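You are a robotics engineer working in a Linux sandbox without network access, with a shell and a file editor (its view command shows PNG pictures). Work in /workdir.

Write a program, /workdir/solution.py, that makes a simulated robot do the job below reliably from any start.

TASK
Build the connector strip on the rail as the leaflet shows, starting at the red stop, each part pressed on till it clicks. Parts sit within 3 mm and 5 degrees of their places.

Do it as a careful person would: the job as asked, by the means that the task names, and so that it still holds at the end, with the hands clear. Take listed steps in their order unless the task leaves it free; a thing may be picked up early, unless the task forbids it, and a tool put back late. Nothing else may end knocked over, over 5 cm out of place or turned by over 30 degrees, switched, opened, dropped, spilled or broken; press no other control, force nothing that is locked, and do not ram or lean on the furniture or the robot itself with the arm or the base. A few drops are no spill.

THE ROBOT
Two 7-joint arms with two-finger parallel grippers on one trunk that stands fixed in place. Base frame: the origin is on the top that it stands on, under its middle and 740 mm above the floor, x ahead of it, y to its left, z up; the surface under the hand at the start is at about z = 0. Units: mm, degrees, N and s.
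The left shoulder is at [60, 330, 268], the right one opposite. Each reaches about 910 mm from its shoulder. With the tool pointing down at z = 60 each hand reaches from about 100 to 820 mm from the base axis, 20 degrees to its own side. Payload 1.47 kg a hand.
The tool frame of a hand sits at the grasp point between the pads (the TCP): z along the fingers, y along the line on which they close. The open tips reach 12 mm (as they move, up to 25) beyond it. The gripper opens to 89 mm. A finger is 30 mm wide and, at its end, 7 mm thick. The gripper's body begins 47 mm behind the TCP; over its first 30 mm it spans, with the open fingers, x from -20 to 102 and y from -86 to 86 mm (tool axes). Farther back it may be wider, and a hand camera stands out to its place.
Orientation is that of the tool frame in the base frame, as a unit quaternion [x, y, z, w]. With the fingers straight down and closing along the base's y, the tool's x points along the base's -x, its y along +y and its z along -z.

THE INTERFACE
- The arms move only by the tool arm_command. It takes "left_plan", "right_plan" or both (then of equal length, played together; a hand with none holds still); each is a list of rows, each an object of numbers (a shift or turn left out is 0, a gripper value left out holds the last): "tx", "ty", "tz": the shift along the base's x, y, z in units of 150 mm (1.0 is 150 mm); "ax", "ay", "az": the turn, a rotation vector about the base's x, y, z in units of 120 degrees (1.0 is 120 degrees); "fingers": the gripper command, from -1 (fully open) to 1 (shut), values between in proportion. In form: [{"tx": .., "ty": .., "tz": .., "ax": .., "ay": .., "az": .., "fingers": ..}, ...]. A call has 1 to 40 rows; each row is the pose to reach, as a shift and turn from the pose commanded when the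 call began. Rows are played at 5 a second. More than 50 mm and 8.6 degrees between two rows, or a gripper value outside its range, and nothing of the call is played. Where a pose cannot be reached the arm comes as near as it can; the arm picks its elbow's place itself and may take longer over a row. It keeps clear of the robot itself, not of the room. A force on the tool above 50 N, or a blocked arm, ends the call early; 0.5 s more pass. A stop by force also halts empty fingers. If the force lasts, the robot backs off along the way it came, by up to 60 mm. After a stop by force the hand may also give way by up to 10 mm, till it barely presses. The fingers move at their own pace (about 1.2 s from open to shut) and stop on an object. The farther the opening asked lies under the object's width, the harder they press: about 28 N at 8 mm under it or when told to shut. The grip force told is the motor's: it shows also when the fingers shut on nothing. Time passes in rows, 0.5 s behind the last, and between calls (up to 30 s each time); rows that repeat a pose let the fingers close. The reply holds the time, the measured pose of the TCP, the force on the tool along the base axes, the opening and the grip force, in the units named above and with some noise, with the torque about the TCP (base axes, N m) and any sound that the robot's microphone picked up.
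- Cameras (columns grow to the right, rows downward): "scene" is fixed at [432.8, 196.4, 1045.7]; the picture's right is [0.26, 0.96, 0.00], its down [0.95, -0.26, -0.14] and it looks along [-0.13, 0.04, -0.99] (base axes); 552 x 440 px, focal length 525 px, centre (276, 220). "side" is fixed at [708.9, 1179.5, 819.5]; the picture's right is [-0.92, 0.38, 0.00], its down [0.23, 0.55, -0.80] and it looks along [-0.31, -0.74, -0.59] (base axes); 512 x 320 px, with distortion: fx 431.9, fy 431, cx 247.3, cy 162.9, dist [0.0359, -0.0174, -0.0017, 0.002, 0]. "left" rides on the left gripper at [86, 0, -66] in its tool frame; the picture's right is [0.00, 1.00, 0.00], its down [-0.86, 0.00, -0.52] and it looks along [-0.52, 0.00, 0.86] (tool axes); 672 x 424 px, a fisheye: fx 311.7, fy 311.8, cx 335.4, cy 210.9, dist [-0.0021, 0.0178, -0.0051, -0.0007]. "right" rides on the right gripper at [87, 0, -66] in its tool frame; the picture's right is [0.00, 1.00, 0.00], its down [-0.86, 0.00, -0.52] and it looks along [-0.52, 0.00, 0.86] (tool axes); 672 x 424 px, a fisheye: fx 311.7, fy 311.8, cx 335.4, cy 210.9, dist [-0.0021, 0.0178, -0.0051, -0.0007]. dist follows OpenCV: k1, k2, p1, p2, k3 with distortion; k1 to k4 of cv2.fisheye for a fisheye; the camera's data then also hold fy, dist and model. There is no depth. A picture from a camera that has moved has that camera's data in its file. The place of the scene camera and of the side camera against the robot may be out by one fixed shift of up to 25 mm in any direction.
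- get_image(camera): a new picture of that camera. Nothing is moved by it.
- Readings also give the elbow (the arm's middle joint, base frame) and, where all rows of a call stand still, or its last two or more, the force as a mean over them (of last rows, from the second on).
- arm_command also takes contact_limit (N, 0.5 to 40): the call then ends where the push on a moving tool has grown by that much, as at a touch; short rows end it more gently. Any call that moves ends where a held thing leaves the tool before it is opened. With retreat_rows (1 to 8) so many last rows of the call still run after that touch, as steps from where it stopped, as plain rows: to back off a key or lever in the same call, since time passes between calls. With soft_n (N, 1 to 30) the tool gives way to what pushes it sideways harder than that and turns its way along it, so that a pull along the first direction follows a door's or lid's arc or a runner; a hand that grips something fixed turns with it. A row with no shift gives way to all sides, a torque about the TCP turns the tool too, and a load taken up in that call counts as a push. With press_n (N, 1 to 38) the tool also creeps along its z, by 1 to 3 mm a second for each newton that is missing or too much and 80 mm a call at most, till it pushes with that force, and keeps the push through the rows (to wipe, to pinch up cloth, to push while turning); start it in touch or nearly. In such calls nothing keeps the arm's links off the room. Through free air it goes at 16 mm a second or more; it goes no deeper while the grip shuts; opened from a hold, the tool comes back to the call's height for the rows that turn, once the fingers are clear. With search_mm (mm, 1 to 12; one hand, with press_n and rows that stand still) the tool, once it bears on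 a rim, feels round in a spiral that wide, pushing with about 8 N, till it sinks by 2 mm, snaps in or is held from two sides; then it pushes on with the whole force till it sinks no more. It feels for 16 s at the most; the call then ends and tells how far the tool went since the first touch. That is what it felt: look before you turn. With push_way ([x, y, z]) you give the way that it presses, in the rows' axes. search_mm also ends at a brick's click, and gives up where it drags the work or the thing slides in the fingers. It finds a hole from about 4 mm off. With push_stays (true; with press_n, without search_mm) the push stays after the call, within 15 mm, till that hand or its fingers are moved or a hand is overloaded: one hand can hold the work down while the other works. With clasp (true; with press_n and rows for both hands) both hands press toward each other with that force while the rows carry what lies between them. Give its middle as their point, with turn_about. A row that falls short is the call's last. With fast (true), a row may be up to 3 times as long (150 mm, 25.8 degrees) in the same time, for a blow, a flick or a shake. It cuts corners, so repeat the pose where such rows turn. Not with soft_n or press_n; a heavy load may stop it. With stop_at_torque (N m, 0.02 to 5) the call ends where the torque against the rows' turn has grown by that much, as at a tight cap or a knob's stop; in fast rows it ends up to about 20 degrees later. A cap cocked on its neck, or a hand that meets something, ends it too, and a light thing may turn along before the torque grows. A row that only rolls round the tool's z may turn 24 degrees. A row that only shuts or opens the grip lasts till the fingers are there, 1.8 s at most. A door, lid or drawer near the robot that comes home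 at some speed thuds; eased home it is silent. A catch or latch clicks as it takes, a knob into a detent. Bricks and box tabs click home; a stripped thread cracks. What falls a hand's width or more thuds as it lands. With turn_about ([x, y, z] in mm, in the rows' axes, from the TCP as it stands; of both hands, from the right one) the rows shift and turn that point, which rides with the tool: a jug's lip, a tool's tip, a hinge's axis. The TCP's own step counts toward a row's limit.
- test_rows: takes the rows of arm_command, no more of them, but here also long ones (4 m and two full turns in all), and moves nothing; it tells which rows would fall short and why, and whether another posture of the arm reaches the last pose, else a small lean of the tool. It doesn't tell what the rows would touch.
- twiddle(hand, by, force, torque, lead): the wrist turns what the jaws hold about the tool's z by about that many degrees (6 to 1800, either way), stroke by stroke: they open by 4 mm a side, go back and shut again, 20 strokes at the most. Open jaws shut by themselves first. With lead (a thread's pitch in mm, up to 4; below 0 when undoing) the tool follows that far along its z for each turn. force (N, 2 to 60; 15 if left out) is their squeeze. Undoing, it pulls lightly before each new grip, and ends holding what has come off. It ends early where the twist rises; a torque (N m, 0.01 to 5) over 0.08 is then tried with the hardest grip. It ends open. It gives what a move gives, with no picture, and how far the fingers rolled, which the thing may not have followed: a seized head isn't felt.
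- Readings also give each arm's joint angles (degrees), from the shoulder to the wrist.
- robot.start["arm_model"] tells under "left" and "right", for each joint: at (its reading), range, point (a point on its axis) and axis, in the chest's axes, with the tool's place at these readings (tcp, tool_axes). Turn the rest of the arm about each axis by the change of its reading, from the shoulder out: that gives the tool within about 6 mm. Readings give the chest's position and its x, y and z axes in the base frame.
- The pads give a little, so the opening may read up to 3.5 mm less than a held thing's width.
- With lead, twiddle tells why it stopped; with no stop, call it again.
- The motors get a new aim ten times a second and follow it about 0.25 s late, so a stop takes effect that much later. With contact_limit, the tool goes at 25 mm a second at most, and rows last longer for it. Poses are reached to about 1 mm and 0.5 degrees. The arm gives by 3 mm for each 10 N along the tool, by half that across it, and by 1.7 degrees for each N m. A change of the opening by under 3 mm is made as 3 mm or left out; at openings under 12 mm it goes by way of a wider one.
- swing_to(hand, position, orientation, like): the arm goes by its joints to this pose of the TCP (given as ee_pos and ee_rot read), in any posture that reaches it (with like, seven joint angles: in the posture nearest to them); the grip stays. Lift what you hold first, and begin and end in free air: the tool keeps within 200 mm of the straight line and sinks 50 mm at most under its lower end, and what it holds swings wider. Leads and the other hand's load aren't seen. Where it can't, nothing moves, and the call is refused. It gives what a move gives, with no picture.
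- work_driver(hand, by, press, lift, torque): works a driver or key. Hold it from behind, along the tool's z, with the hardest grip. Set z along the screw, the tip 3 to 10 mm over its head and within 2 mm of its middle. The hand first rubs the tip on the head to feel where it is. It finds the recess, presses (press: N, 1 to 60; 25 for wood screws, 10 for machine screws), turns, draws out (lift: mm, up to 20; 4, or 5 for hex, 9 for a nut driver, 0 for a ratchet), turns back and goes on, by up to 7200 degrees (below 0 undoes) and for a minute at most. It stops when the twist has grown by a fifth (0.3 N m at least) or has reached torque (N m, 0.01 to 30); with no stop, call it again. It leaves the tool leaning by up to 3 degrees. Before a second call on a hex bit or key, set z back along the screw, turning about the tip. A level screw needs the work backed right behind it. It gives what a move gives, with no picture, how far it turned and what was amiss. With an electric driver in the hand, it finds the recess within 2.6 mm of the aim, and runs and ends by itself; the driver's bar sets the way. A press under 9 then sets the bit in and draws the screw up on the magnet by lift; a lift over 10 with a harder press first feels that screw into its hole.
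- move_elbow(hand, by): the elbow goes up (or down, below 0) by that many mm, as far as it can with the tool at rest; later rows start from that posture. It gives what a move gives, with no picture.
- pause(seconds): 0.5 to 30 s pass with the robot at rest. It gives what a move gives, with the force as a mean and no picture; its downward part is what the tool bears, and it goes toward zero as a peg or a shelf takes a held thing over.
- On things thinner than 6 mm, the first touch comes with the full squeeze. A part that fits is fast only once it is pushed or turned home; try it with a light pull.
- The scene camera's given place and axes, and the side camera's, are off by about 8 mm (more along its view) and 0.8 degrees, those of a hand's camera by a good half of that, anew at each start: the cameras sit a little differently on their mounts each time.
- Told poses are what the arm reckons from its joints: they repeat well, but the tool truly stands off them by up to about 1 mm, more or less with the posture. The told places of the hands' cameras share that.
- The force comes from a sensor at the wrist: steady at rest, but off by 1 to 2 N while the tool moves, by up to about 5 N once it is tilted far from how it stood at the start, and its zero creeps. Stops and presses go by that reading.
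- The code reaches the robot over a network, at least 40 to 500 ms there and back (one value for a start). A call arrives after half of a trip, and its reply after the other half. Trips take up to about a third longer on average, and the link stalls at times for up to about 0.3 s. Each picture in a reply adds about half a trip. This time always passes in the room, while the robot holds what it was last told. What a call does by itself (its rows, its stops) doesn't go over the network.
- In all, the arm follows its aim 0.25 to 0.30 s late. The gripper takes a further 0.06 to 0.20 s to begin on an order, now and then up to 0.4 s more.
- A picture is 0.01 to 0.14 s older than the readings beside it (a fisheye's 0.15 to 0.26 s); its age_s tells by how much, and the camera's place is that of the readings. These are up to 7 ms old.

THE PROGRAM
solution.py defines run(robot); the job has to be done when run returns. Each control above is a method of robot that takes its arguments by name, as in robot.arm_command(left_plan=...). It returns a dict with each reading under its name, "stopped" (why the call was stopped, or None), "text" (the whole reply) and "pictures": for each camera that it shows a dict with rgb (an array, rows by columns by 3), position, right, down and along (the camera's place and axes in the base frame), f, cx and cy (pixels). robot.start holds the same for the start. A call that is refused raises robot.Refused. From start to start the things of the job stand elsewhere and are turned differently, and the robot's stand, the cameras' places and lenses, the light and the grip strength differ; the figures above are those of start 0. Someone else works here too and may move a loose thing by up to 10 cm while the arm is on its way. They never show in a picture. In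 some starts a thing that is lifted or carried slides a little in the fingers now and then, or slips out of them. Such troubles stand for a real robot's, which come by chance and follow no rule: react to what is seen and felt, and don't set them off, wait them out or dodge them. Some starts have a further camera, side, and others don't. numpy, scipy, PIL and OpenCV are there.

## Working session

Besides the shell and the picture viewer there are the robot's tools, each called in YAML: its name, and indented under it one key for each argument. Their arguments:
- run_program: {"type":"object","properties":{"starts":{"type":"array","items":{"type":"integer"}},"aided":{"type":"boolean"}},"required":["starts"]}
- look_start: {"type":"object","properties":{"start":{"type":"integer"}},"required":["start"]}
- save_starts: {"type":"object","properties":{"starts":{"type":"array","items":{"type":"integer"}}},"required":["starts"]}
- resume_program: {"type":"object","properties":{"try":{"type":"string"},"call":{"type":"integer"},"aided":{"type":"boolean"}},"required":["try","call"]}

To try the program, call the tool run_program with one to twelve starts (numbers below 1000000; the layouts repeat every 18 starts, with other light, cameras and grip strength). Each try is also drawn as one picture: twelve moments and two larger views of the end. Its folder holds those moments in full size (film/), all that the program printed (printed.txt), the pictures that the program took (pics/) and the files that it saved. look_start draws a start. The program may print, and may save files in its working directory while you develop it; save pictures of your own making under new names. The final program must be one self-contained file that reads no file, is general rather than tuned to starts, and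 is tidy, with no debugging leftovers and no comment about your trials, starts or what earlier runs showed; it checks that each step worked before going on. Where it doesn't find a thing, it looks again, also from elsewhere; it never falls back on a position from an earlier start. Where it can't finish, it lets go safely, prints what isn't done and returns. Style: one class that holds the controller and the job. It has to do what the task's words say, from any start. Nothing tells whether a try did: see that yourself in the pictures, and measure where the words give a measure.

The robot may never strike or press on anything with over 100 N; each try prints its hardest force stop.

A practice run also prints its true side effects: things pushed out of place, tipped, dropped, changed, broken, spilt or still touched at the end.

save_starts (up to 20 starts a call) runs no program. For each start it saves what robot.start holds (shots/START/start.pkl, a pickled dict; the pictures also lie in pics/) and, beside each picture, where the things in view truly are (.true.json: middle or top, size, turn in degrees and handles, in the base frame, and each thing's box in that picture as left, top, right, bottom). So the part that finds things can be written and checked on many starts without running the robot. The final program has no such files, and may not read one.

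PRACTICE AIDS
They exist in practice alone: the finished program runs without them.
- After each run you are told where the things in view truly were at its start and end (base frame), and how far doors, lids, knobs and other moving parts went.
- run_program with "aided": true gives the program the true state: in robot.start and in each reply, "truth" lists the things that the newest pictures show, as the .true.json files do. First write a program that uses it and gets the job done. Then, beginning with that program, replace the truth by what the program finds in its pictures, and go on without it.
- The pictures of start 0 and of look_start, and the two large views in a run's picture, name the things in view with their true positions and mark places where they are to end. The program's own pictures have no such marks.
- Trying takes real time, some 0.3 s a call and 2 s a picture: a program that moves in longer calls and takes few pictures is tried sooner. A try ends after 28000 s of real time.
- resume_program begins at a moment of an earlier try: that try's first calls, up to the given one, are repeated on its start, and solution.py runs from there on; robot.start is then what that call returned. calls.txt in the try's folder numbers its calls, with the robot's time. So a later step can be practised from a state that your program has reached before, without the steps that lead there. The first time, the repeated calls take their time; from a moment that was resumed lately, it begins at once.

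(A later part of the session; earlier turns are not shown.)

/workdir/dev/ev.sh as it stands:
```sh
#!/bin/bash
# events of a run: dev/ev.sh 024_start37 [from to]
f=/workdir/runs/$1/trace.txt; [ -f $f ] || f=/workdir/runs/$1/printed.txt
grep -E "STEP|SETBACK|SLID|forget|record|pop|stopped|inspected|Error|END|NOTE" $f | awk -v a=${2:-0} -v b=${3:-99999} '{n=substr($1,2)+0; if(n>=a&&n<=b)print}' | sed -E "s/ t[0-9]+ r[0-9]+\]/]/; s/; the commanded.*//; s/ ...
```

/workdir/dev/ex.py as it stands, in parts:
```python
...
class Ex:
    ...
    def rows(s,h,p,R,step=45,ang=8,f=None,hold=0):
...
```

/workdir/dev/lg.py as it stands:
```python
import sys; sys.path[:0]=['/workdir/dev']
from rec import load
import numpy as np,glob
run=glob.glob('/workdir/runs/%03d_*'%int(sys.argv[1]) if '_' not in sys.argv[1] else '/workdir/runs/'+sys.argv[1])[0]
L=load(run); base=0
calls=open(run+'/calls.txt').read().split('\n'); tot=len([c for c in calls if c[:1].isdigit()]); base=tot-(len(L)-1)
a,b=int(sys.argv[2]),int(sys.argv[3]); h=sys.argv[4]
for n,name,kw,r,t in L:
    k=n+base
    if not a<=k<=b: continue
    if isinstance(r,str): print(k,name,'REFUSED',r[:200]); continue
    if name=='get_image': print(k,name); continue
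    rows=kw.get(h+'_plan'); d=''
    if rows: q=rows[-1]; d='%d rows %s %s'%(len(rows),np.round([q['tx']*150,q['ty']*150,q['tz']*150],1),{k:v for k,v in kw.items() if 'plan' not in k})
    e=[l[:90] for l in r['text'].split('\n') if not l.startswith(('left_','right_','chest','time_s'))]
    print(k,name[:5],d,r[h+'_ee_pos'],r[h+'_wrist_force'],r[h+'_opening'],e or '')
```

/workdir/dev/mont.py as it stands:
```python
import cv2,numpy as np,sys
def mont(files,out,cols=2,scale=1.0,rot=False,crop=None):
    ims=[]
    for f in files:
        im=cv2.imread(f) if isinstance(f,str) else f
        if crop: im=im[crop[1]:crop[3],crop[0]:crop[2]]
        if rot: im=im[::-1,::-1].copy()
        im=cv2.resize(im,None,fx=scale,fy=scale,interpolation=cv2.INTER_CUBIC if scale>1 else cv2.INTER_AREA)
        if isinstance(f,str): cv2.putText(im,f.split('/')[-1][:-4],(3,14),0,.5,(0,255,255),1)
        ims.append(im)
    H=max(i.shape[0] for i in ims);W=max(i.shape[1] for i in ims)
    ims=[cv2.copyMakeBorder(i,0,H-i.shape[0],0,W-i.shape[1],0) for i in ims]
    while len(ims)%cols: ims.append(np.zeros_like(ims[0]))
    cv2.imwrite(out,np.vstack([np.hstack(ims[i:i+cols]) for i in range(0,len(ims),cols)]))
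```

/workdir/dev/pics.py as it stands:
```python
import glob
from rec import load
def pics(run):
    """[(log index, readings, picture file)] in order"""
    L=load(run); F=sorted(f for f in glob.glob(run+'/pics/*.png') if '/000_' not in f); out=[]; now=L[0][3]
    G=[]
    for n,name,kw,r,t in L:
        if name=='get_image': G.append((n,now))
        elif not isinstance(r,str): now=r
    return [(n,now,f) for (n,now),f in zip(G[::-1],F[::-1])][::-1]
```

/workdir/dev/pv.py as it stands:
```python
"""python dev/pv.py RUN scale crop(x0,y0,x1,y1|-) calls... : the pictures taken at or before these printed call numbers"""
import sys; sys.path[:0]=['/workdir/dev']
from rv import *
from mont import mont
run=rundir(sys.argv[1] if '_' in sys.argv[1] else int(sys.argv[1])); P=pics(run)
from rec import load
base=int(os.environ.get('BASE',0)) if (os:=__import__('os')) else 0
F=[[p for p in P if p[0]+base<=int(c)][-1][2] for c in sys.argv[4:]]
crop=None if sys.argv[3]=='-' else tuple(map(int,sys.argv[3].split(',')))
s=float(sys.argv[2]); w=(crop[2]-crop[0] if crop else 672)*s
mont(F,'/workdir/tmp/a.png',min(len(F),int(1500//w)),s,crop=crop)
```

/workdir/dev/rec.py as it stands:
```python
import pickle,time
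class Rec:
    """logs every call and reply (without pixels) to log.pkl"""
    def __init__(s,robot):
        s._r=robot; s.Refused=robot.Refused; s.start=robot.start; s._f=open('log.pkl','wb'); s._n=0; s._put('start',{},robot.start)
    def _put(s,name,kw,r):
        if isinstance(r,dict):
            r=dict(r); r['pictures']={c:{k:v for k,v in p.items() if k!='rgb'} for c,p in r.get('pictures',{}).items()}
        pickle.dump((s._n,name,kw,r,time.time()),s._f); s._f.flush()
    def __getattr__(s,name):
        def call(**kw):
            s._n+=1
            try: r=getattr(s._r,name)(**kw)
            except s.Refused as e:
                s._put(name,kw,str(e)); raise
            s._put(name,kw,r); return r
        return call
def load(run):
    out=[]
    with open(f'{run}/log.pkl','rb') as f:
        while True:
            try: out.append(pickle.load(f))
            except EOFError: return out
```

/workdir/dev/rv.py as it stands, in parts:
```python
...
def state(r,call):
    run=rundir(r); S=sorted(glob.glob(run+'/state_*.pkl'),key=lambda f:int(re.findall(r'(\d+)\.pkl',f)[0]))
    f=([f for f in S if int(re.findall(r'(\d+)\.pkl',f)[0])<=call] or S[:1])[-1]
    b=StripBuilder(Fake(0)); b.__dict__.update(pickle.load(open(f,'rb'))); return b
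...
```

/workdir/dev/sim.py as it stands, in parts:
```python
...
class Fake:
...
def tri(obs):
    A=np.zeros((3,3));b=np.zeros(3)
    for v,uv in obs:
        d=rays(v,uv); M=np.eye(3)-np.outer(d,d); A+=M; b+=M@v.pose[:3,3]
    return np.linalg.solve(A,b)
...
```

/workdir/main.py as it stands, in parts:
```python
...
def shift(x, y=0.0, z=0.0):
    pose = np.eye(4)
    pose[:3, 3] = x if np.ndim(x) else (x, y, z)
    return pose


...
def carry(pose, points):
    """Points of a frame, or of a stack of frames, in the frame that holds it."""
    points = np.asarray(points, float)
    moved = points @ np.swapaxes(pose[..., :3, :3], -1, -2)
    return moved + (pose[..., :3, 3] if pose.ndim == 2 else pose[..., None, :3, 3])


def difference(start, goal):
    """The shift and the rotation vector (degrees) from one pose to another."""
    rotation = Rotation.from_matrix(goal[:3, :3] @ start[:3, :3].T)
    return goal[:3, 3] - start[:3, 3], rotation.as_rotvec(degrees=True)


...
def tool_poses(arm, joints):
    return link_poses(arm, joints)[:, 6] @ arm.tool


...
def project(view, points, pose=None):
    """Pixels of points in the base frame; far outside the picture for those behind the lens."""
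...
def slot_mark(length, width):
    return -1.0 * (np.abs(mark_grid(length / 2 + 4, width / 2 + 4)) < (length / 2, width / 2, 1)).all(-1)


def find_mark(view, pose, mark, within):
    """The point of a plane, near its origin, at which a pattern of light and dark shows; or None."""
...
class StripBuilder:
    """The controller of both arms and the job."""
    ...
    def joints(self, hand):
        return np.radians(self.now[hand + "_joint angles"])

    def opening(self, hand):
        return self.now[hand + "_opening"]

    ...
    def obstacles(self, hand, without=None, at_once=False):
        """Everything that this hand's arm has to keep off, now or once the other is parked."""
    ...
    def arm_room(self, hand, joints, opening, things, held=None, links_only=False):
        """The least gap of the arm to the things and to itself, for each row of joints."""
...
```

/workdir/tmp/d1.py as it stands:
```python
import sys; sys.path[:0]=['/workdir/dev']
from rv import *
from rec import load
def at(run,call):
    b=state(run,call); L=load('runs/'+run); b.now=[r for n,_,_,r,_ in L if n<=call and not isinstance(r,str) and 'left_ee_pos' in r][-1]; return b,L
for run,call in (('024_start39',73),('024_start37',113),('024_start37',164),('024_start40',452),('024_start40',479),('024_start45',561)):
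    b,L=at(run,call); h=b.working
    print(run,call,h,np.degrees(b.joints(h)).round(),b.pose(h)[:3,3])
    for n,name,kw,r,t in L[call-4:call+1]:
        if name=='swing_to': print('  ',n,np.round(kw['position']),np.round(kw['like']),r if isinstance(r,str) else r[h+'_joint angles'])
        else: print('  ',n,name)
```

```bash
cd /workdir && cat > tmp/s3.py <<'E'
import sys; sys.path[:0]=['/workdir/dev']
from rv import *
from rec import load
import glob
b=StripBuilder(Fake(0)); rows=[]
for run in sorted(glob.glob('runs/01[4-9]*')+glob.glob('runs/02*')):
    try: L=load(run)
    except Exception: continue
    prev=None; last=None
    for n,name,kw,r,t in L:
        if name=='swing_to' and 'like' in kw and not(isinstance(r,str) and last==kw['like']):
            last=kw['like']
            h=kw['hand']; arm=b.arms[h]; like=np.radians(kw['like']); q=np.radians(prev[h+'_joint angles'])
            Q=np.linspace(q,like,21); T=tool_poses(arm,Q); p=T[:,:3,3]
            dev=np.linalg.norm(p-np.linspace(p[0],p[-1],21),axis=1).max(); sink=p[[0,-1],2].min()-p[:,2].min()
            tilt=np.degrees(np.arccos(np.clip(-T[:,2,2],-1,1))); rot=np.linalg.norm(difference(T[0],T[-1])[1])
            rows.append((isinstance(r,str),prev[h+'_gripper_force']>5,dev,sink,np.linalg.norm(p[-1]-p[0]),p[-1,2],tilt[0],tilt.max(),tilt[-1],rot,*np.degrees(like-q),*kw['like'],run[5:],n))
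        if not isinstance(r,str) and 'left_joint angles' in r: prev=r
print('ref held dev sink len z t0 tmax t1 rot | dq | like')
for r in rows:
    if r[0]: print(np.round(r[:10]).astype(int),np.round(r[10:17]).astype(int),np.round(r[17:24]).astype(int),r[24:])
print()
k=[r for r in rows if not r[0] and r[1] and r[9]>100]
print(len(k))
for r in k[::max(1,len(k)//25)]: print(np.round(r[:10]).astype(int),np.round(r[10:17]).astype(int),np.round(r[17:24]).astype(int))
E
python tmp/s3.py | sed -E 's/ +/ /g'
```

```text
ref held dev sink len z t0 tmax t1 rot | dq | like
[ 1 0 78 0 425 555 0 29 29 128] [-24 -76 -26 37 31 18 198] [ -7 -58 -1 109 23 109 58] ('022_start29', 3)
[ 1 0 87 0 558 647 113 164 164 56] [ 45 -6 -78 -9 0 -1 -2] [ 11 -52 -99 104 117 119 -10] ('022_start29', 7)
[ 1 0 71 0 456 644 23 62 62 53] [ 0 -25 10 -40 20 6 10] [ 69 -73 27 64 43 106 12] ('023_start24', 499)
[ 1 0 42 0 179 548 23 44 44 32] [ 42 -42 6 17 -19 14 6] [-44 -74 6 120 -40 114 16] ('023_start24', 536)
[ 1 1 55 1 303 242 60 65 65 84] [ 29 -72 21 -6 -4 -3 4] [ 82 -10 -62 134 29 104 138] ('023_start24', 592)
[ 1 0 44 6 302 805 66 77 77 46] [ 22 16 28 2 -47 -69 -31] [ 4 3 21 57 36 51 38] ('024_start37', 68)
[ 1 1 23 20 20 102 30 60 60 170] [ 44 30 -39 -21 6 22 163] [ 94 42 -39 101 -7 95 145] ('024_start37', 112)
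[ 1 1 24 20 18 102 30 60 60 170] [ 44 30 -39 -21 5 22 163] [ 94 42 -39 101 -7 95 145] ('024_start37', 163)
[ 1 1 26 24 54 102 30 60 60 169] [ 45 19 -40 -6 4 17 162] [ 94 42 -39 101 -7 95 145] ('024_start37', 190)
[ 1 1 28 23 103 101 31 60 60 153] [ 25 32 -42 -26 20 30 183] [ 91 42 -39 102 -11 92 143] ('024_start37', 277)
[ 1 1 36 22 20 101 30 60 60 152] [ 32 38 -42 -38 28 41 187] [ 96 51 -38 86 -4 103 143] ('024_start37', 306)
[ 1 1 34 22 70 101 30 60 60 164] [ 26 38 -42 -39 19 33 174] [ 92 56 -38 78 -10 99 134] ('024_start37', 460)
[ 1 1 85 0 390 367 65 82 0 148] [ 36 -115 83 -13 -41 -27 -35] [ 20 -45 0 131 0 94 101] ('024_start37', 576)
[ 1 1 93 18 165 105 85 85 30 180] [ 29 -5 -14 11 -131 -35 -40] [ 69 36 6 98 -35 20 -134] ('024_start39', 72)
[ 1 1 12 9 165 101 30 60 60 161] [ -44 -12 39 42 20 -12 -176] [ -42 25 39 128 40 69 -142] ('024_start40', 533)
[ 1 1 50 0 373 364 49 127 127 86] [ 19 -20 -22 39 2 55 37] [ -4 8 16 147 -45 148 42] ('024_start40', 893)
[ 1 1 77 1 319 242 1 51 51 66] [-14 11 15 -6 -78 50 35] [ 85 -29 -15 158 78 -4 -63] ('024_start41', 75)
[ 1 1 34 30 36 102 30 60 60 146] [ -47 22 39 -8 13 4 -146] [ -33 44 38 100 21 83 -134] ('024_start45', 157)
[ 1 1 22 19 235 102 30 60 60 158] [ -7 48 38 -45 -8 23 -171] [ -33 44 38 100 21 83 -134] ('024_start45', 560)
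[ 1 0 86 0 370 772 152 152 75 93] [ 3 -21 -23 36 9 60 -38] [79 -9 23 76 -9 38 23] ('024_start46', 512)
[ 1 0 42 0 288 940 50 104 104 58] [ -2 18 16 -30 6 -40 10] [76 6 34 51 12 20 46] ('024_start46', 1031)
[ 1 0 34 0 301 928 110 110 103 49] [ 29 -1 5 -14 9 9 -1] [ 89 -21 8 76 126 110 76] ('024_start46', 1328)
[ 1 0 63 0 357 305 44 51 51 132] [ -9 -58 -29 21 -1 41 112] [-27 -39 -29 139 -12 128 -12] ('024_start46', 1423)

23
[ 0 1 28 18 22 101 30 60 60 178] [ -27 28 38 -27 -12 28 -164] [ -34 64 37 60 4 111 -137]
[ 0 1 1 0 56 299 0 0 0 131] [ 4 9 -7 -10 0 2 127] [80 7 0 97 0 76 60]
[ 0 1 30 22 46 104 60 60 30 131] [ -62 -24 37 13 19 -22 -138] [ 33 6 0 132 13 71 17]
[ 0 1 43 4 400 102 15 15 15 105] [ -43 -12 1 12 -25 23 -127] [ 41 7 0 129 -5 59 -13]
[ 0 1 25 15 116 104 60 60 30 133] [ -9 -12 1 6 47 -10 -134] [65 36 0 86 5 87 8]
[ 0 1 57 0 375 209 60 60 40 135] [ 60 -60 11 12 -12 -23 -53] [ 76 9 -64 117 24 97 86]
[ 0 1 30 0 182 101 15 19 19 144] [-19 25 -3 -20 37 -18 95] [ -8 -1 -3 143 30 40 72]
[ 0 1 43 3 253 104 62 62 30 105] [-21 -9 56 3 1 -44 -63] [ 23 22 0 109 16 75 25]
[ 0 1 10 3 101 102 15 15 15 154] [ 26 11 0 -15 -33 17 -103] [ 46 1 1 137 -9 56 -23]
[ 0 1 46 0 110 107 30 30 30 157] [-21 -28 -4 52 63 -52 86] [ 27 -10 -2 154 51 37 67]
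[ 0 1 35 14 12 102 30 60 60 170] [ 25 38 -40 -45 22 41 172] [ 91 65 -37 58 1 116 142]
[ 0 1 28 14 71 104 60 60 30 178] [ -18 -35 35 39 -8 -31 -159] [ 67 30 0 97 -13 81 -21]
[ 0 1 98 0 464 151 0 1 0 145] [ 72 -44 3 36 -1 8 -70] [ 58 -39 0 164 0 56 -32]
[ 0 1 40 20 207 101 30 60 60 124] [ -4 25 4 -32 -152 -7 33] [ 48 49 1 81 -104 27 121]
[ 0 1 43 18 123 102 30 60 60 128] [ -46 2 38 32 28 -16 -121] [ -33 44 38 100 21 83 -134]
[ 0 1 20 0 85 107 30 30 30 127] [ 34 18 1 -7 -44 -5 -69] [ 7 5 1 133 -19 68 -26]
[ 0 1 94 0 422 121 37 39 39 100] [ 40 32 34 -22 24 -3 -44] [-76 13 7 122 -3 85 -91]
[ 0 1 103 19 548 102 39 60 60 102] [ 42 32 32 -22 23 -2 -43] [ -33 44 38 100 21 83 -134]
[ 0 1 36 0 254 118 30 41 41 117] [-42 -24 -1 24 -11 25 87] [ -5 -18 0 159 33 71 148]
[ 0 1 27 7 196 127 41 41 36 140] [ 88 17 -1 -21 -53 5 -13] [ 83 -1 0 138 -20 76 135]
[ 0 1 61 0 329 102 15 15 15 158] [-11 -58 -16 96 0 -64 129] [ 58 -4 -11 150 5 19 -14]
[ 0 1 70 19 155 101 30 60 60 157] [ 43 66 -75 -23 19 37 106] [ 95 75 -75 84 36 125 137]
[ 0 1 18 10 87 104 60 60 30 138] [ -17 -23 3 25 39 -15 -141] [54 33 0 92 -3 85 -5]
```

```bash
cd /workdir && dev/ev.sh 024_start40 430 560 | grep STEP; dev/ev.sh 024_start40 120 170; python dev/lg.py 024_start40 138 146 left | cut -c1-220;  python dev/lg.py 024_start40 138 146 right | cut -c1-220 | tail -6; cat > tmp/d2.py <<'E'
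exec(open('tmp/d1.py').read().split('for run,call')[0])
b,L=at('024_start40',452); h=b.working
things=b.obstacles(h,at_once=True)
print(np.degrees(b.joints('right')).round(),np.degrees(b.parking['right'][0]).round())
print(b.arm_room(h,b.joints(h)[None],b.opening(h),things,b.held))
for lev,pl in b.good_places: print(lev,pl[:3,3].round())
E
python tmp/d2.py
```

```text
[439] STEP 6 neutral stand left 30>60 [492 199 8] [421 162 0]
[467] STEP 6 neutral stand left 30>60 [473 207 8] [421 162 0]
[494] STEP 6 neutral stand left 30>60 [543 177 7] [421 162 0]
[522] STEP 6 neutral stand left 30>60 [582 231 8] [421 162 0]
[549] STEP 6 neutral stand left 30>60 [616 197 8] [485 213 0]
[130] STEP 1 phase lay right 15>15 [204 288 7] [-17 189 8]
[143] SETBACK the fingers touched something on their way down
[145] STEP 1 phase lay right 30>30 [202 289 8] [360 415 8]
[168] STEP 1 phase stand left 60>30 [362 440 8] [400 435 0]
138 arm_c  [-395.8, 593.5, 347.9] [0.2, 0.0, 0.1] 46.5 ["right joints allow a turn about the tool's z of: [300.0, -90.0]"]
139 arm_c  [-395.8, 593.5, 347.9] [0.1, 0.0, 0.1] 46.5 ["right joints allow a turn about the tool's z of: [300.0, -90.0]"]
140 arm_c  [-395.8, 593.5, 347.9] [0.1, 0.1, 0.2] 46.5 ['right hand out of reach, approached as far as the arm can: row 8 (row 8: the arm would mee', "right joints allow a turn about the tool's z of: [300.0, -90.0]"]
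141 arm_c  [-395.8, 593.5, 347.9] [0.0, 0.1, 0.1] 46.5 ["right joints allow a turn about the tool's z of: [300.0, -90.0]"]
142 arm_c  [-395.8, 593.5, 347.9] [0.1, -0.1, 0.1] 46.5 ["right joints allow a turn about the tool's z of: [300.0, -90.0]"]
143 arm_c  [-395.8, 593.5, 347.9] [0.0, 0.0, 0.2] 46.5 ["right joints allow a turn about the tool's z of: [300.0, -90.0]"]
144 swing  [-395.7, 593.5, 347.9] [0.0, 0.2, 0.0] 46.5 
145 swing  [-395.9, 593.6, 347.9] [0.0, 0.0, 0.2] 46.5 
146 pause  [-395.8, 593.5, 347.9] [0.0, 0.0, 0.3] 46.5 
141 arm_c 8 rows [19.1 -2.4 72.5] {'contact_limit': 20} [228.0, 286.1, 107.2] [0.3, 0.1, -0.8] 66.0 ["right joints allow a turn about the tool's z of: [300.0, -90.0]"]
142 arm_c 2 rows [0. 0. 0.] {} [228.0, 286.0, 107.1] [0.1, 0.2, -0.7] 88.8 ["right joints allow a turn about the tool's z of: [300.0, -90.0]"]
143 arm_c 2 rows [0. 0. 0.] {} [228.0, 286.0, 107.0] [0.2, 0.1, -0.8] 66.0 ["right joints allow a turn about the tool's z of: [300.0, -90.0]"]
144 swing  [218.4, 57.7, 396.9] [0.2, -0.2, -0.4] 66.0 
145 swing  [208.6, 288.2, 102.8] [-0.3, -0.2, -0.9] 66.0 
146 pause  [208.4, 288.5, 103.4] [-0.1, -0.1, -0.4] 66.0 
[ 43.  10.   2.  85.  -1.  85. 115.] [45. 10.  0. 85.  0. 85.  0.]
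[63.2]
1 [400. 435.   0.]
0 [362. 440.   0.]
1 [503. 285.   0.]
1 [572. 286.   0.]
1 [617. 226.   0.]
1 [421. 162.   0.]
```

```bash
cd /workdir && f(){ awk -v a=$2 -v b=$3 '{n=substr($1,2)+0; if($1~/^\[/&&n>=a&&n<=b)print}' runs/$1/printed.txt | grep -E "enter_|press|heard" | sed -E "s/ t[0-9]+ r[0-9]+\]/]/; s/ +/ /g" | cut -c1-120; }; echo 46; f 024_start46 406 490; echo 45; f 024_start45 365 388
```

```text
46
[411] enter_rail at [-6.2 -0.7 30.9] F [-0.3 -0.4 0.1] T [ 0.07 -0.04 0.02]
[416] enter_rail at [-5.9 -0.6 22.6] F [-0.1 -3. 1. ] T [-0.04 -0.08 0.01]
[417] enter_rail at [-8. -0.6 22.3] F [ 0.5 -2.9 -0.1] T [ 0.01 -0.07 0.01]
[418] enter_rail at [-8.9 -0.8 22.4] F [ 0.3 -2.1 0.5] T [ 0.03 -0.06 0.01]
[419] enter_rail at [-9.4 -0.6 22.2] F [ 1.8 -1.6 0.9] T [ 0.03 -0.11 -0.03]
[420] press at [-9. -0.8 20.5] F [ 4.5 -0.8 3.7] T [ 0.08 -0.06 -0.12]
[421] press at [-9.4 -0.7 18.8] F [ 5.2 -1. 6.8] T [ 0.03 -0.08 -0.13]
[422] press at [-9.3 -0.7 18.8] F [ 8.1 0.3 12.8] T [ 0.08 -0.18 -0.16]
[423] press at [-9.3 -0.7 18.7] F [11.4 2. 18.8] T [ 0.11 -0.25 -0.16]
[424] press at [-9.3 -0.9 18.6] F [14.3 3.4 25. ] T [ 0.17 -0.35 -0.17]
[425] arm_command ['heard: snap']
[425] press at [-9.2 -1.1 17.2] F [13.9 3. 25.9] T [ 0.2 -0.43 -0.08]
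[426] press at [-9.2 -1. 17.2] F [ 8.1 0.5 12.9] T [ 0.11 -0.27 -0.08]
[467] enter_rail at [ 4.7 0.2 31.1] F [-0.4 -0.5 -0.2] T [ 0.08 -0.05 0.01]
[472] enter_rail at [ 4.4 -0.8 22.4] F [-0.4 -0.4 -0.3] T [ 0.06 -0.07 0. ]
[473] enter_rail at [ 2. -0.7 21.8] F [-0.4 -0.6 -0.5] T [ 0.11 -0.06 0. ]
[474] enter_rail at [ 0.7 -0.6 22. ] F [-1.1 -0.6 -0.3] T [0.01 0.05 0.01]
[475] enter_rail at [ 0.6 -0.7 21.7] F [-0.8 -0.5 -0.2] T [0.04 0.02 0.01]
[476] enter_rail at [ 0.5 -0.4 21.8] F [ 1.7 -0.4 -0.6] T [-0.01 -0.08 0.05]
[477] press at [ 0.2 -0.6 20.6] F [5.2 0.6 4.7] T [ 0.03 -0.18 0.06]
[478] press at [ 0.4 -0.6 20.5] F [ 8.4 2.2 10.8] T [ 0.11 -0.25 0.06]
[479] press at [ 0.2 -0.7 20.5] F [10.8 3.6 15.1] T [ 0.09 -0.23 0.06]
[480] press at [ 0. -0.7 20.4] F [14.2 5.3 21.3] T [ 0.13 -0.23 0.06]
[481] press at [-0.1 -0.8 20.4] F [17.5 7.1 28. ] T [ 0.18 -0.25 0.07]
[482] press at [-0.2 -0.9 20.3] F [21. 8.8 34.1] T [ 0.2 -0.22 0.06]
[483] press at [-0.4 -1. 20.2] F [24.5 10.1 40.3] T [ 0.29 -0.18 0.05]
[484] press at [-0.1 -0.9 20.6] F [2.7 0.4 1.5] T [ 0.06 -0.01 0.04]
[485] press at [-0.3 -0.9 20.5] F [5.1 1.4 7.1] T [ 0.12 -0.08 0.03]
[486] press at [-0.3 -1. 20.4] F [ 8.3 3. 13.2] T [ 0.17 -0.1 0.02]
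[487] press at [-0.3 -1. 20.4] F [5.4 1.5 7.4] T [ 0.13 -0.09 0.03]
45
[370] enter_rail at [-16.3 0. 31.5] F [-0. -0.3 -0.4] T [0.06 0.01 0. ]
[372] enter_rail at [-16.5 0.5 21. ] F [-0.6 2. -0.5] T [ 0.22 0.01 -0.02]
[373] enter_rail at [-17.3 0.8 20.9] F [ 0.8 1.8 -0.1] T [ 0.18 -0.05 -0.04]
[374] enter_rail at [-18.7 0.6 21.3] F [ 0.9 1.4 -0.7] T [ 0.18 -0.03 -0.04]
[375] enter_rail at [-19.9 0.3 21.4] F [0.8 1.6 0. ] T [ 0.16 -0.04 -0.04]
[376] enter_rail at [-19.8 0.5 21.3] F [1.8 2.2 0.7] T [ 0.2 -0.03 -0.06]
[377] press at [-19.8 0.7 20.5] F [5.6 2.9 4.2] T [ 0.28 -0.04 -0.13]
[378] press at [-20. 0.4 19.3] F [6.2 4. 7.5] T [ 0.28 -0.1 -0.07]
[379] press at [-20. 0.4 19.3] F [ 9.3 5.3 12.7] T [ 0.31 -0.17 -0.1 ]
[380] press at [-20.2 0.3 19.3] F [12.3 6.6 17.9] T [ 0.23 -0.23 -0.09]
[381] press at [-20.2 0.5 19.2] F [15.8 7.6 23.4] T [ 0.57 -0.29 -0.12]
[382] press at [-20.4 0.3 19.2] F [17.4 8.5 26.3] T [ 0.37 -0.29 -0.02]
[383] press at [-20.4 0.4 19.2] F [20.9 9.9 31.7] T [ 0.44 -0.33 -0.27]
[384] press at [-20.5 0.5 19.2] F [24. 11.3 36.7] T [ 0.42 -0.38 -0.12]
[385] press at [-20.1 0.7 19.1] F [1.5 1.1 1.1] T [ 0.13 -0.04 -0.04]
[386] press at [-20.4 0.6 19.1] F [3.3 2. 5.3] T [ 0.13 -0.02 -0.1 ]
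[387] press at [-20.4 0.6 19.1] F [3. 1.1 4.1] T [ 0.23 -0.04 0. ]
```

```bash
cd /workdir && python dev/lg.py 024_start46 482 488 right | cut -c1-330; python dev/lg.py 024_start46 504 509 right | cut -c1-250; python - <<'E'
import sys; sys.path[:0]=['/workdir/dev']
from rec import load
L=load('runs/024_start46')
import numpy as np
for n,name,kw,r,t in L:
    if isinstance(r,dict) and r.get('truth') and 460<n<500:
        print(n,[(t['name'][:7],t['centre'],t['yaw']) for t in r['truth'] if np.hypot(t['centre'][0]-208,t['centre'][1]-145)<25])
    if isinstance(r,dict) and 'leant' in r['text']: print(n,name,np.round(kw['like']),r['right_joint angles'],r['right_ee_pos'],r['right_elbow'],[l for l in r['text'].split('\n') if 'leant' in l], L[n-1][3].get('right_joint angles') if isinstance(L[n-1][3],dict) else '')
E
```

```text
482 arm_c 8 rows [ 0.  0. 75.] {'contact_limit': 20} [203.0, 139.8, 180.7] [-0.4, 0.4, 0.1] 0.0 ["right joints allow a turn about the tool's z of: [150.0, -200.0]", 'stops so far: 1, the hardest at 51 N']
483 arm_c 2 rows [0. 0. 0.] {} [203.0, 139.8, 180.3] [-0.5, 0.4, 0.1] 88.8 ["right joints allow a turn about the tool's z of: [150.0, -200.0]", 'stops so far: 1, the hardest at 51 N']
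484 swing  [222.5, 150.7, 249.3] [-0.2, 0.4, 0.1] 88.8 ['stops so far: 1, the hardest at 51 N']
485 pause  [222.6, 150.7, 249.2] [-0.4, 0.3, 0.3] 88.8 ['stops so far: 1, the hardest at 51 N']
486 get_image
487 swing  [397.3, 214.2, 242.9] [0.1, 0.6, -0.2] 88.8 ['stops so far: 1, the hardest at 51 N']
488 pause  [397.4, 214.1, 243.2] [-0.3, 0.5, 0.2] 88.8 ['stops so far: 1, the hardest at 51 N']
504 arm_c 2 rows [0. 0. 0.] {} [-58.6, 8.2, 1080.5] [-0.1, 0.6, 0.3] 88.8 ["right joints allow a turn about the tool's z of: [0.0, -290.0]", 'stops so far: 2, the hardest at 51 N']
505 swing_to REFUSED it found no way there; nothing moved
506 swing_to REFUSED it found no way there; nothing moved
507 swing  [-183.5, -346.3, 1071.6] [-0.2, 0.0, 0.6] 88.8 ['the right wrist leant on something, up to 27 N', 'stops so far: 2, the hardest at 51 N']
508 swing  [-580.7, -106.1, 657.6] [-0.3, 0.3, -0.1] 88.8 ['stops so far: 2, the hardest at 51 N']
509 swing  [-498.3, 31.9, 493.4] [-0.7, 0.7, 0.3] 88.8 ['stops so far: 2, the hardest at 51 N']
461 [('phase t', [222.0, 158.0, 45.0], 45.0), ('partiti', [215.0, 151.0, 49.0], -135.0)]
462 [('phase t', [222.0, 158.0, 45.0], 45.0), ('partiti', [215.0, 151.0, 49.0], -135.0)]
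463 [('phase t', [222.0, 158.0, 45.0], 45.0), ('partiti', [215.0, 151.0, 49.0], -135.0), ('neutral', [207.0, 143.0, 117.0], 45.0)]
464 [('phase t', [222.0, 158.0, 45.0], 45.0), ('partiti', [215.0, 151.0, 49.0], -135.0), ('neutral', [208.0, 143.0, 117.0], 45.0)]
465 [('phase t', [222.0, 158.0, 45.0], 45.0), ('partiti', [215.0, 151.0, 49.0], -135.0), ('neutral', [208.0, 143.0, 117.0], 45.0)]
466 [('phase t', [222.0, 158.0, 45.0], 45.0), ('partiti', [215.0, 151.0, 49.0], -135.0), ('neutral', [205.0, 140.0, 108.0], 45.0)]
467 [('phase t', [222.0, 158.0, 45.0], 45.0), ('partiti', [215.0, 151.0, 49.0], -135.0), ('neutral', [205.0, 140.0, 56.0], 45.0)]
468 [('phase t', [222.0, 158.0, 45.0], 45.0), ('partiti', [215.0, 151.0, 49.0], -135.0), ('neutral', [206.0, 141.0, 54.0], 45.0)]
469 [('phase t', [222.0, 158.0, 45.0], 45.0), ('partiti', [215.0, 151.0, 49.0], -135.0), ('neutral', [206.0, 141.0, 54.0], 45.0)]
470 [('phase t', [222.0, 158.0, 45.0], 45.0), ('partiti', [215.0, 151.0, 49.0], -135.0), ('neutral', [206.0, 141.0, 54.0], 45.0)]
471 [('phase t', [222.0, 158.0, 45.0], 45.0), ('partiti', [215.0, 151.0, 49.0], -135.0), ('neutral', [204.0, 141.0, 55.0], 45.0)]
472 [('phase t', [222.0, 158.0, 45.0], 45.0), ('partiti', [215.0, 151.0, 49.0], -135.0), ('neutral', [205.0, 141.0, 47.0], 45.0)]
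473 [('phase t', [222.0, 158.0, 45.0], 45.0), ('partiti', [215.0, 151.0, 49.0], -135.0), ('neutral', [206.0, 142.0, 47.0], 45.0)]
474 [('phase t', [222.0, 158.0, 45.0], 45.0), ('partiti', [215.0, 151.0, 49.0], -135.0), ('neutral', [208.0, 144.0, 47.0], 45.0)]
475 [('phase t', [222.0, 158.0, 45.0], 45.0), ('partiti', [215.0, 151.0, 49.0], -135.0), ('neutral', [208.0, 144.0, 47.0], 45.0)]
476 [('phase t', [222.0, 158.0, 45.0], 45.0), ('partiti', [215.0, 151.0, 49.0], -135.0), ('neutral', [208.0, 144.0, 47.0], 45.0)]
477 [('phase t', [222.0, 158.0, 45.0], 45.0), ('partiti', [215.0, 151.0, 49.0], -135.0), ('neutral', [208.0, 144.0, 46.0], 45.0)]
478 [('phase t', [222.0, 158.0, 45.0], 45.0), ('partiti', [215.0, 151.0, 49.0], -135.0), ('neutral', [208.0, 144.0, 46.0], 45.0)]
479 [('phase t', [222.0, 158.0, 45.0], 45.0), ('partiti', [215.0, 151.0, 49.0], -135.0), ('neutral', [208.0, 144.0, 46.0], 45.0)]
480 [('phase t', [222.0, 158.0, 45.0], 45.0), ('partiti', [215.0, 151.0, 49.0], -135.0), ('neutral', [208.0, 144.0, 46.0], 45.0)]
481 [('phase t', [222.0, 158.0, 45.0], 45.0), ('partiti', [215.0, 151.0, 49.0], -135.0), ('neutral', [208.0, 144.0, 46.0], 45.0)]
482 [('phase t', [222.0, 158.0, 45.0], 45.0), ('partiti', [215.0, 151.0, 49.0], -135.0), ('neutral', [208.0, 145.0, 46.0], 45.0)]
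483 [('phase t', [222.0, 158.0, 45.0], 45.0), ('partiti', [215.0, 151.0, 49.0], -135.0), ('neutral', [208.0, 145.0, 45.0], 45.0)]
484 [('phase t', [222.0, 158.0, 45.0], 45.0), ('partiti', [215.0, 151.0, 49.0], -135.0), ('neutral', [208.0, 144.0, 46.0], 45.0)]
485 [('phase t', [222.0, 158.0, 45.0], 45.0), ('partiti', [215.0, 151.0, 49.0], -135.0), ('neutral', [208.0, 145.0, 46.0], 45.0)]
486 [('phase t', [222.0, 158.0, 45.0], 45.0), ('partiti', [215.0, 151.0, 49.0], -135.0), ('neutral', [208.0, 145.0, 46.0], 45.0)]
487 [('phase t', [222.0, 158.0, 45.0], 45.0), ('partiti', [215.0, 151.0, 49.0], -135.0), ('neutral', [208.0, 145.0, 46.0], 45.0)]
488 [('phase t', [222.0, 158.0, 45.0], 45.0), ('partiti', [215.0, 151.0, 49.0], -135.0), ('neutral', [208.0, 144.0, 46.0], 45.0)]
489 [('phase t', [222.0, 158.0, 45.0], 45.0), ('partiti', [215.0, 151.0, 49.0], -135.0), ('neutral', [208.0, 144.0, 46.0], 45.0)]
490 [('phase t', [222.0, 158.0, 45.0], 45.0), ('partiti', [215.0, 151.0, 49.0], -135.0), ('neutral', [208.0, 144.0, 46.0], 45.0)]
491 [('phase t', [222.0, 158.0, 45.0], 45.0), ('partiti', [215.0, 151.0, 49.0], -135.0), ('neutral', [208.0, 144.0, 46.0], 45.0)]
492 [('phase t', [222.0, 158.0, 45.0], 45.0), ('partiti', [215.0, 151.0, 49.0], -135.0), ('neutral', [208.0, 144.0, 46.0], 45.0)]
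493 [('phase t', [222.0, 158.0, 45.0], 45.0), ('partiti', [215.0, 151.0, 49.0], -135.0), ('neutral', [208.0, 144.0, 46.0], 45.0)]
494 [('phase t', [222.0, 158.0, 45.0], 45.0), ('partiti', [215.0, 151.0, 49.0], -135.0), ('neutral', [208.0, 144.0, 46.0], 45.0)]
495 [('phase t', [222.0, 158.0, 45.0], 45.0), ('partiti', [215.0, 151.0, 49.0], -135.0), ('neutral', [208.0, 144.0, 46.0], 45.0)]
496 [('phase t', [222.0, 158.0, 45.0], 45.0), ('partiti', [215.0, 151.0, 49.0], -135.0), ('neutral', [208.0, 144.0, 46.0], 45.0)]
497 [('phase t', [222.0, 158.0, 45.0], 45.0), ('partiti', [215.0, 151.0, 49.0], -135.0), ('neutral', [208.0, 144.0, 46.0], 45.0)]
498 [('phase t', [222.0, 158.0, 45.0], 45.0), ('partiti', [215.0, 151.0, 49.0], -135.0), ('neutral', [208.0, 144.0, 46.0], 45.0)]
499 [('phase t', [222.0, 158.0, 45.0], 45.0), ('partiti', [215.0, 151.0, 49.0], -135.0), ('neutral', [208.0, 144.0, 46.0], 45.0)]
510 swing_to [105.   7.  52.  29. -44. -25.  84.] [75.6, 12.2, 46.5, 40.2, -18.2, -21.9, 60.7] [-58.9, 7.8, 1080.9] [46.8, -225.9, 547.1] ['the right wrist leant on something, up to 23 N'] [74.3, 12.4, 39.2, 45.1, -13.4, -23.4, 55.1]
514 swing_to [112. -19.  26.  68. -18. -39.  35.] [109.7, -19.5, 26.3, 68.2, -17.5, -38.8, 36.8] [-183.5, -346.3, 1071.6] [56.2, -387.8, 560.0] ['the right wrist leant on something, up to 27 N'] 
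1022 swing_to [80. 13. 28. 50. 17. 13. 53.] [75.9, 6.6, 34.3, 51.0, 11.9, 20.0, 45.9] [-89.0, 196.1, 938.9] [50.1, -248.0, 554.1] ['the right wrist leant on something, up to 17 N'] [94.5, -7.1, 42.9, 52.0, 38.1, -16.0, 19.5]
```

```bash
cd /workdir && cat > tmp/h1.py <<'E'
import sys; sys.path[:0]=['/workdir/dev']
from rv import *
C=pickle.load(open('tmp/newcal.pkl','rb')); R=[]
for s in range(20,32):
  b=state('022_start%d'%s,999)
  for h in HANDS:
    d=pickle.load(open(f'runs/022_start{s}/cal_{h}.pkl','rb')); V=d['views']; m,r=C[s,h]
    for v in V: v.rgb=v.rgb.astype(np.float32); v.pose=v.told@m
    for k in ('red bridge','blue bridge','marker tag'):
        al,l,w,_=SHAPES[k].slot; obs=[]
        for v in V:
            p=find_mark(v,r@b.holder@shift(al,0,16.5),slot_mark(l,w),7)
            if p is not None: obs.append((v,project(v,p)))
        if len(obs)>=3:
            P=carry(np.linalg.inv(r),tri(obs)); R.append((al,*P)); 
R=np.array(R)
for al in np.unique(R[:,0]): x=R[R[:,0]==al]; print(al,len(x),np.median(x[:,1:],0),x[:,1:].std(0))
E
python tmp/h1.py; python dev/pv.py 024_start40 1.5 176,60,496,340 897 915 930 941
```

```text
-30.3 8 [170.23  97.38  16.45] [0.51 0.4  0.63]
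36.3 18 [236.04  97.87  16.2 ] [0.7  0.28 0.5 ]
88.8 18 [287.99  97.68  16.33] [1.63 0.42 0.95]
```

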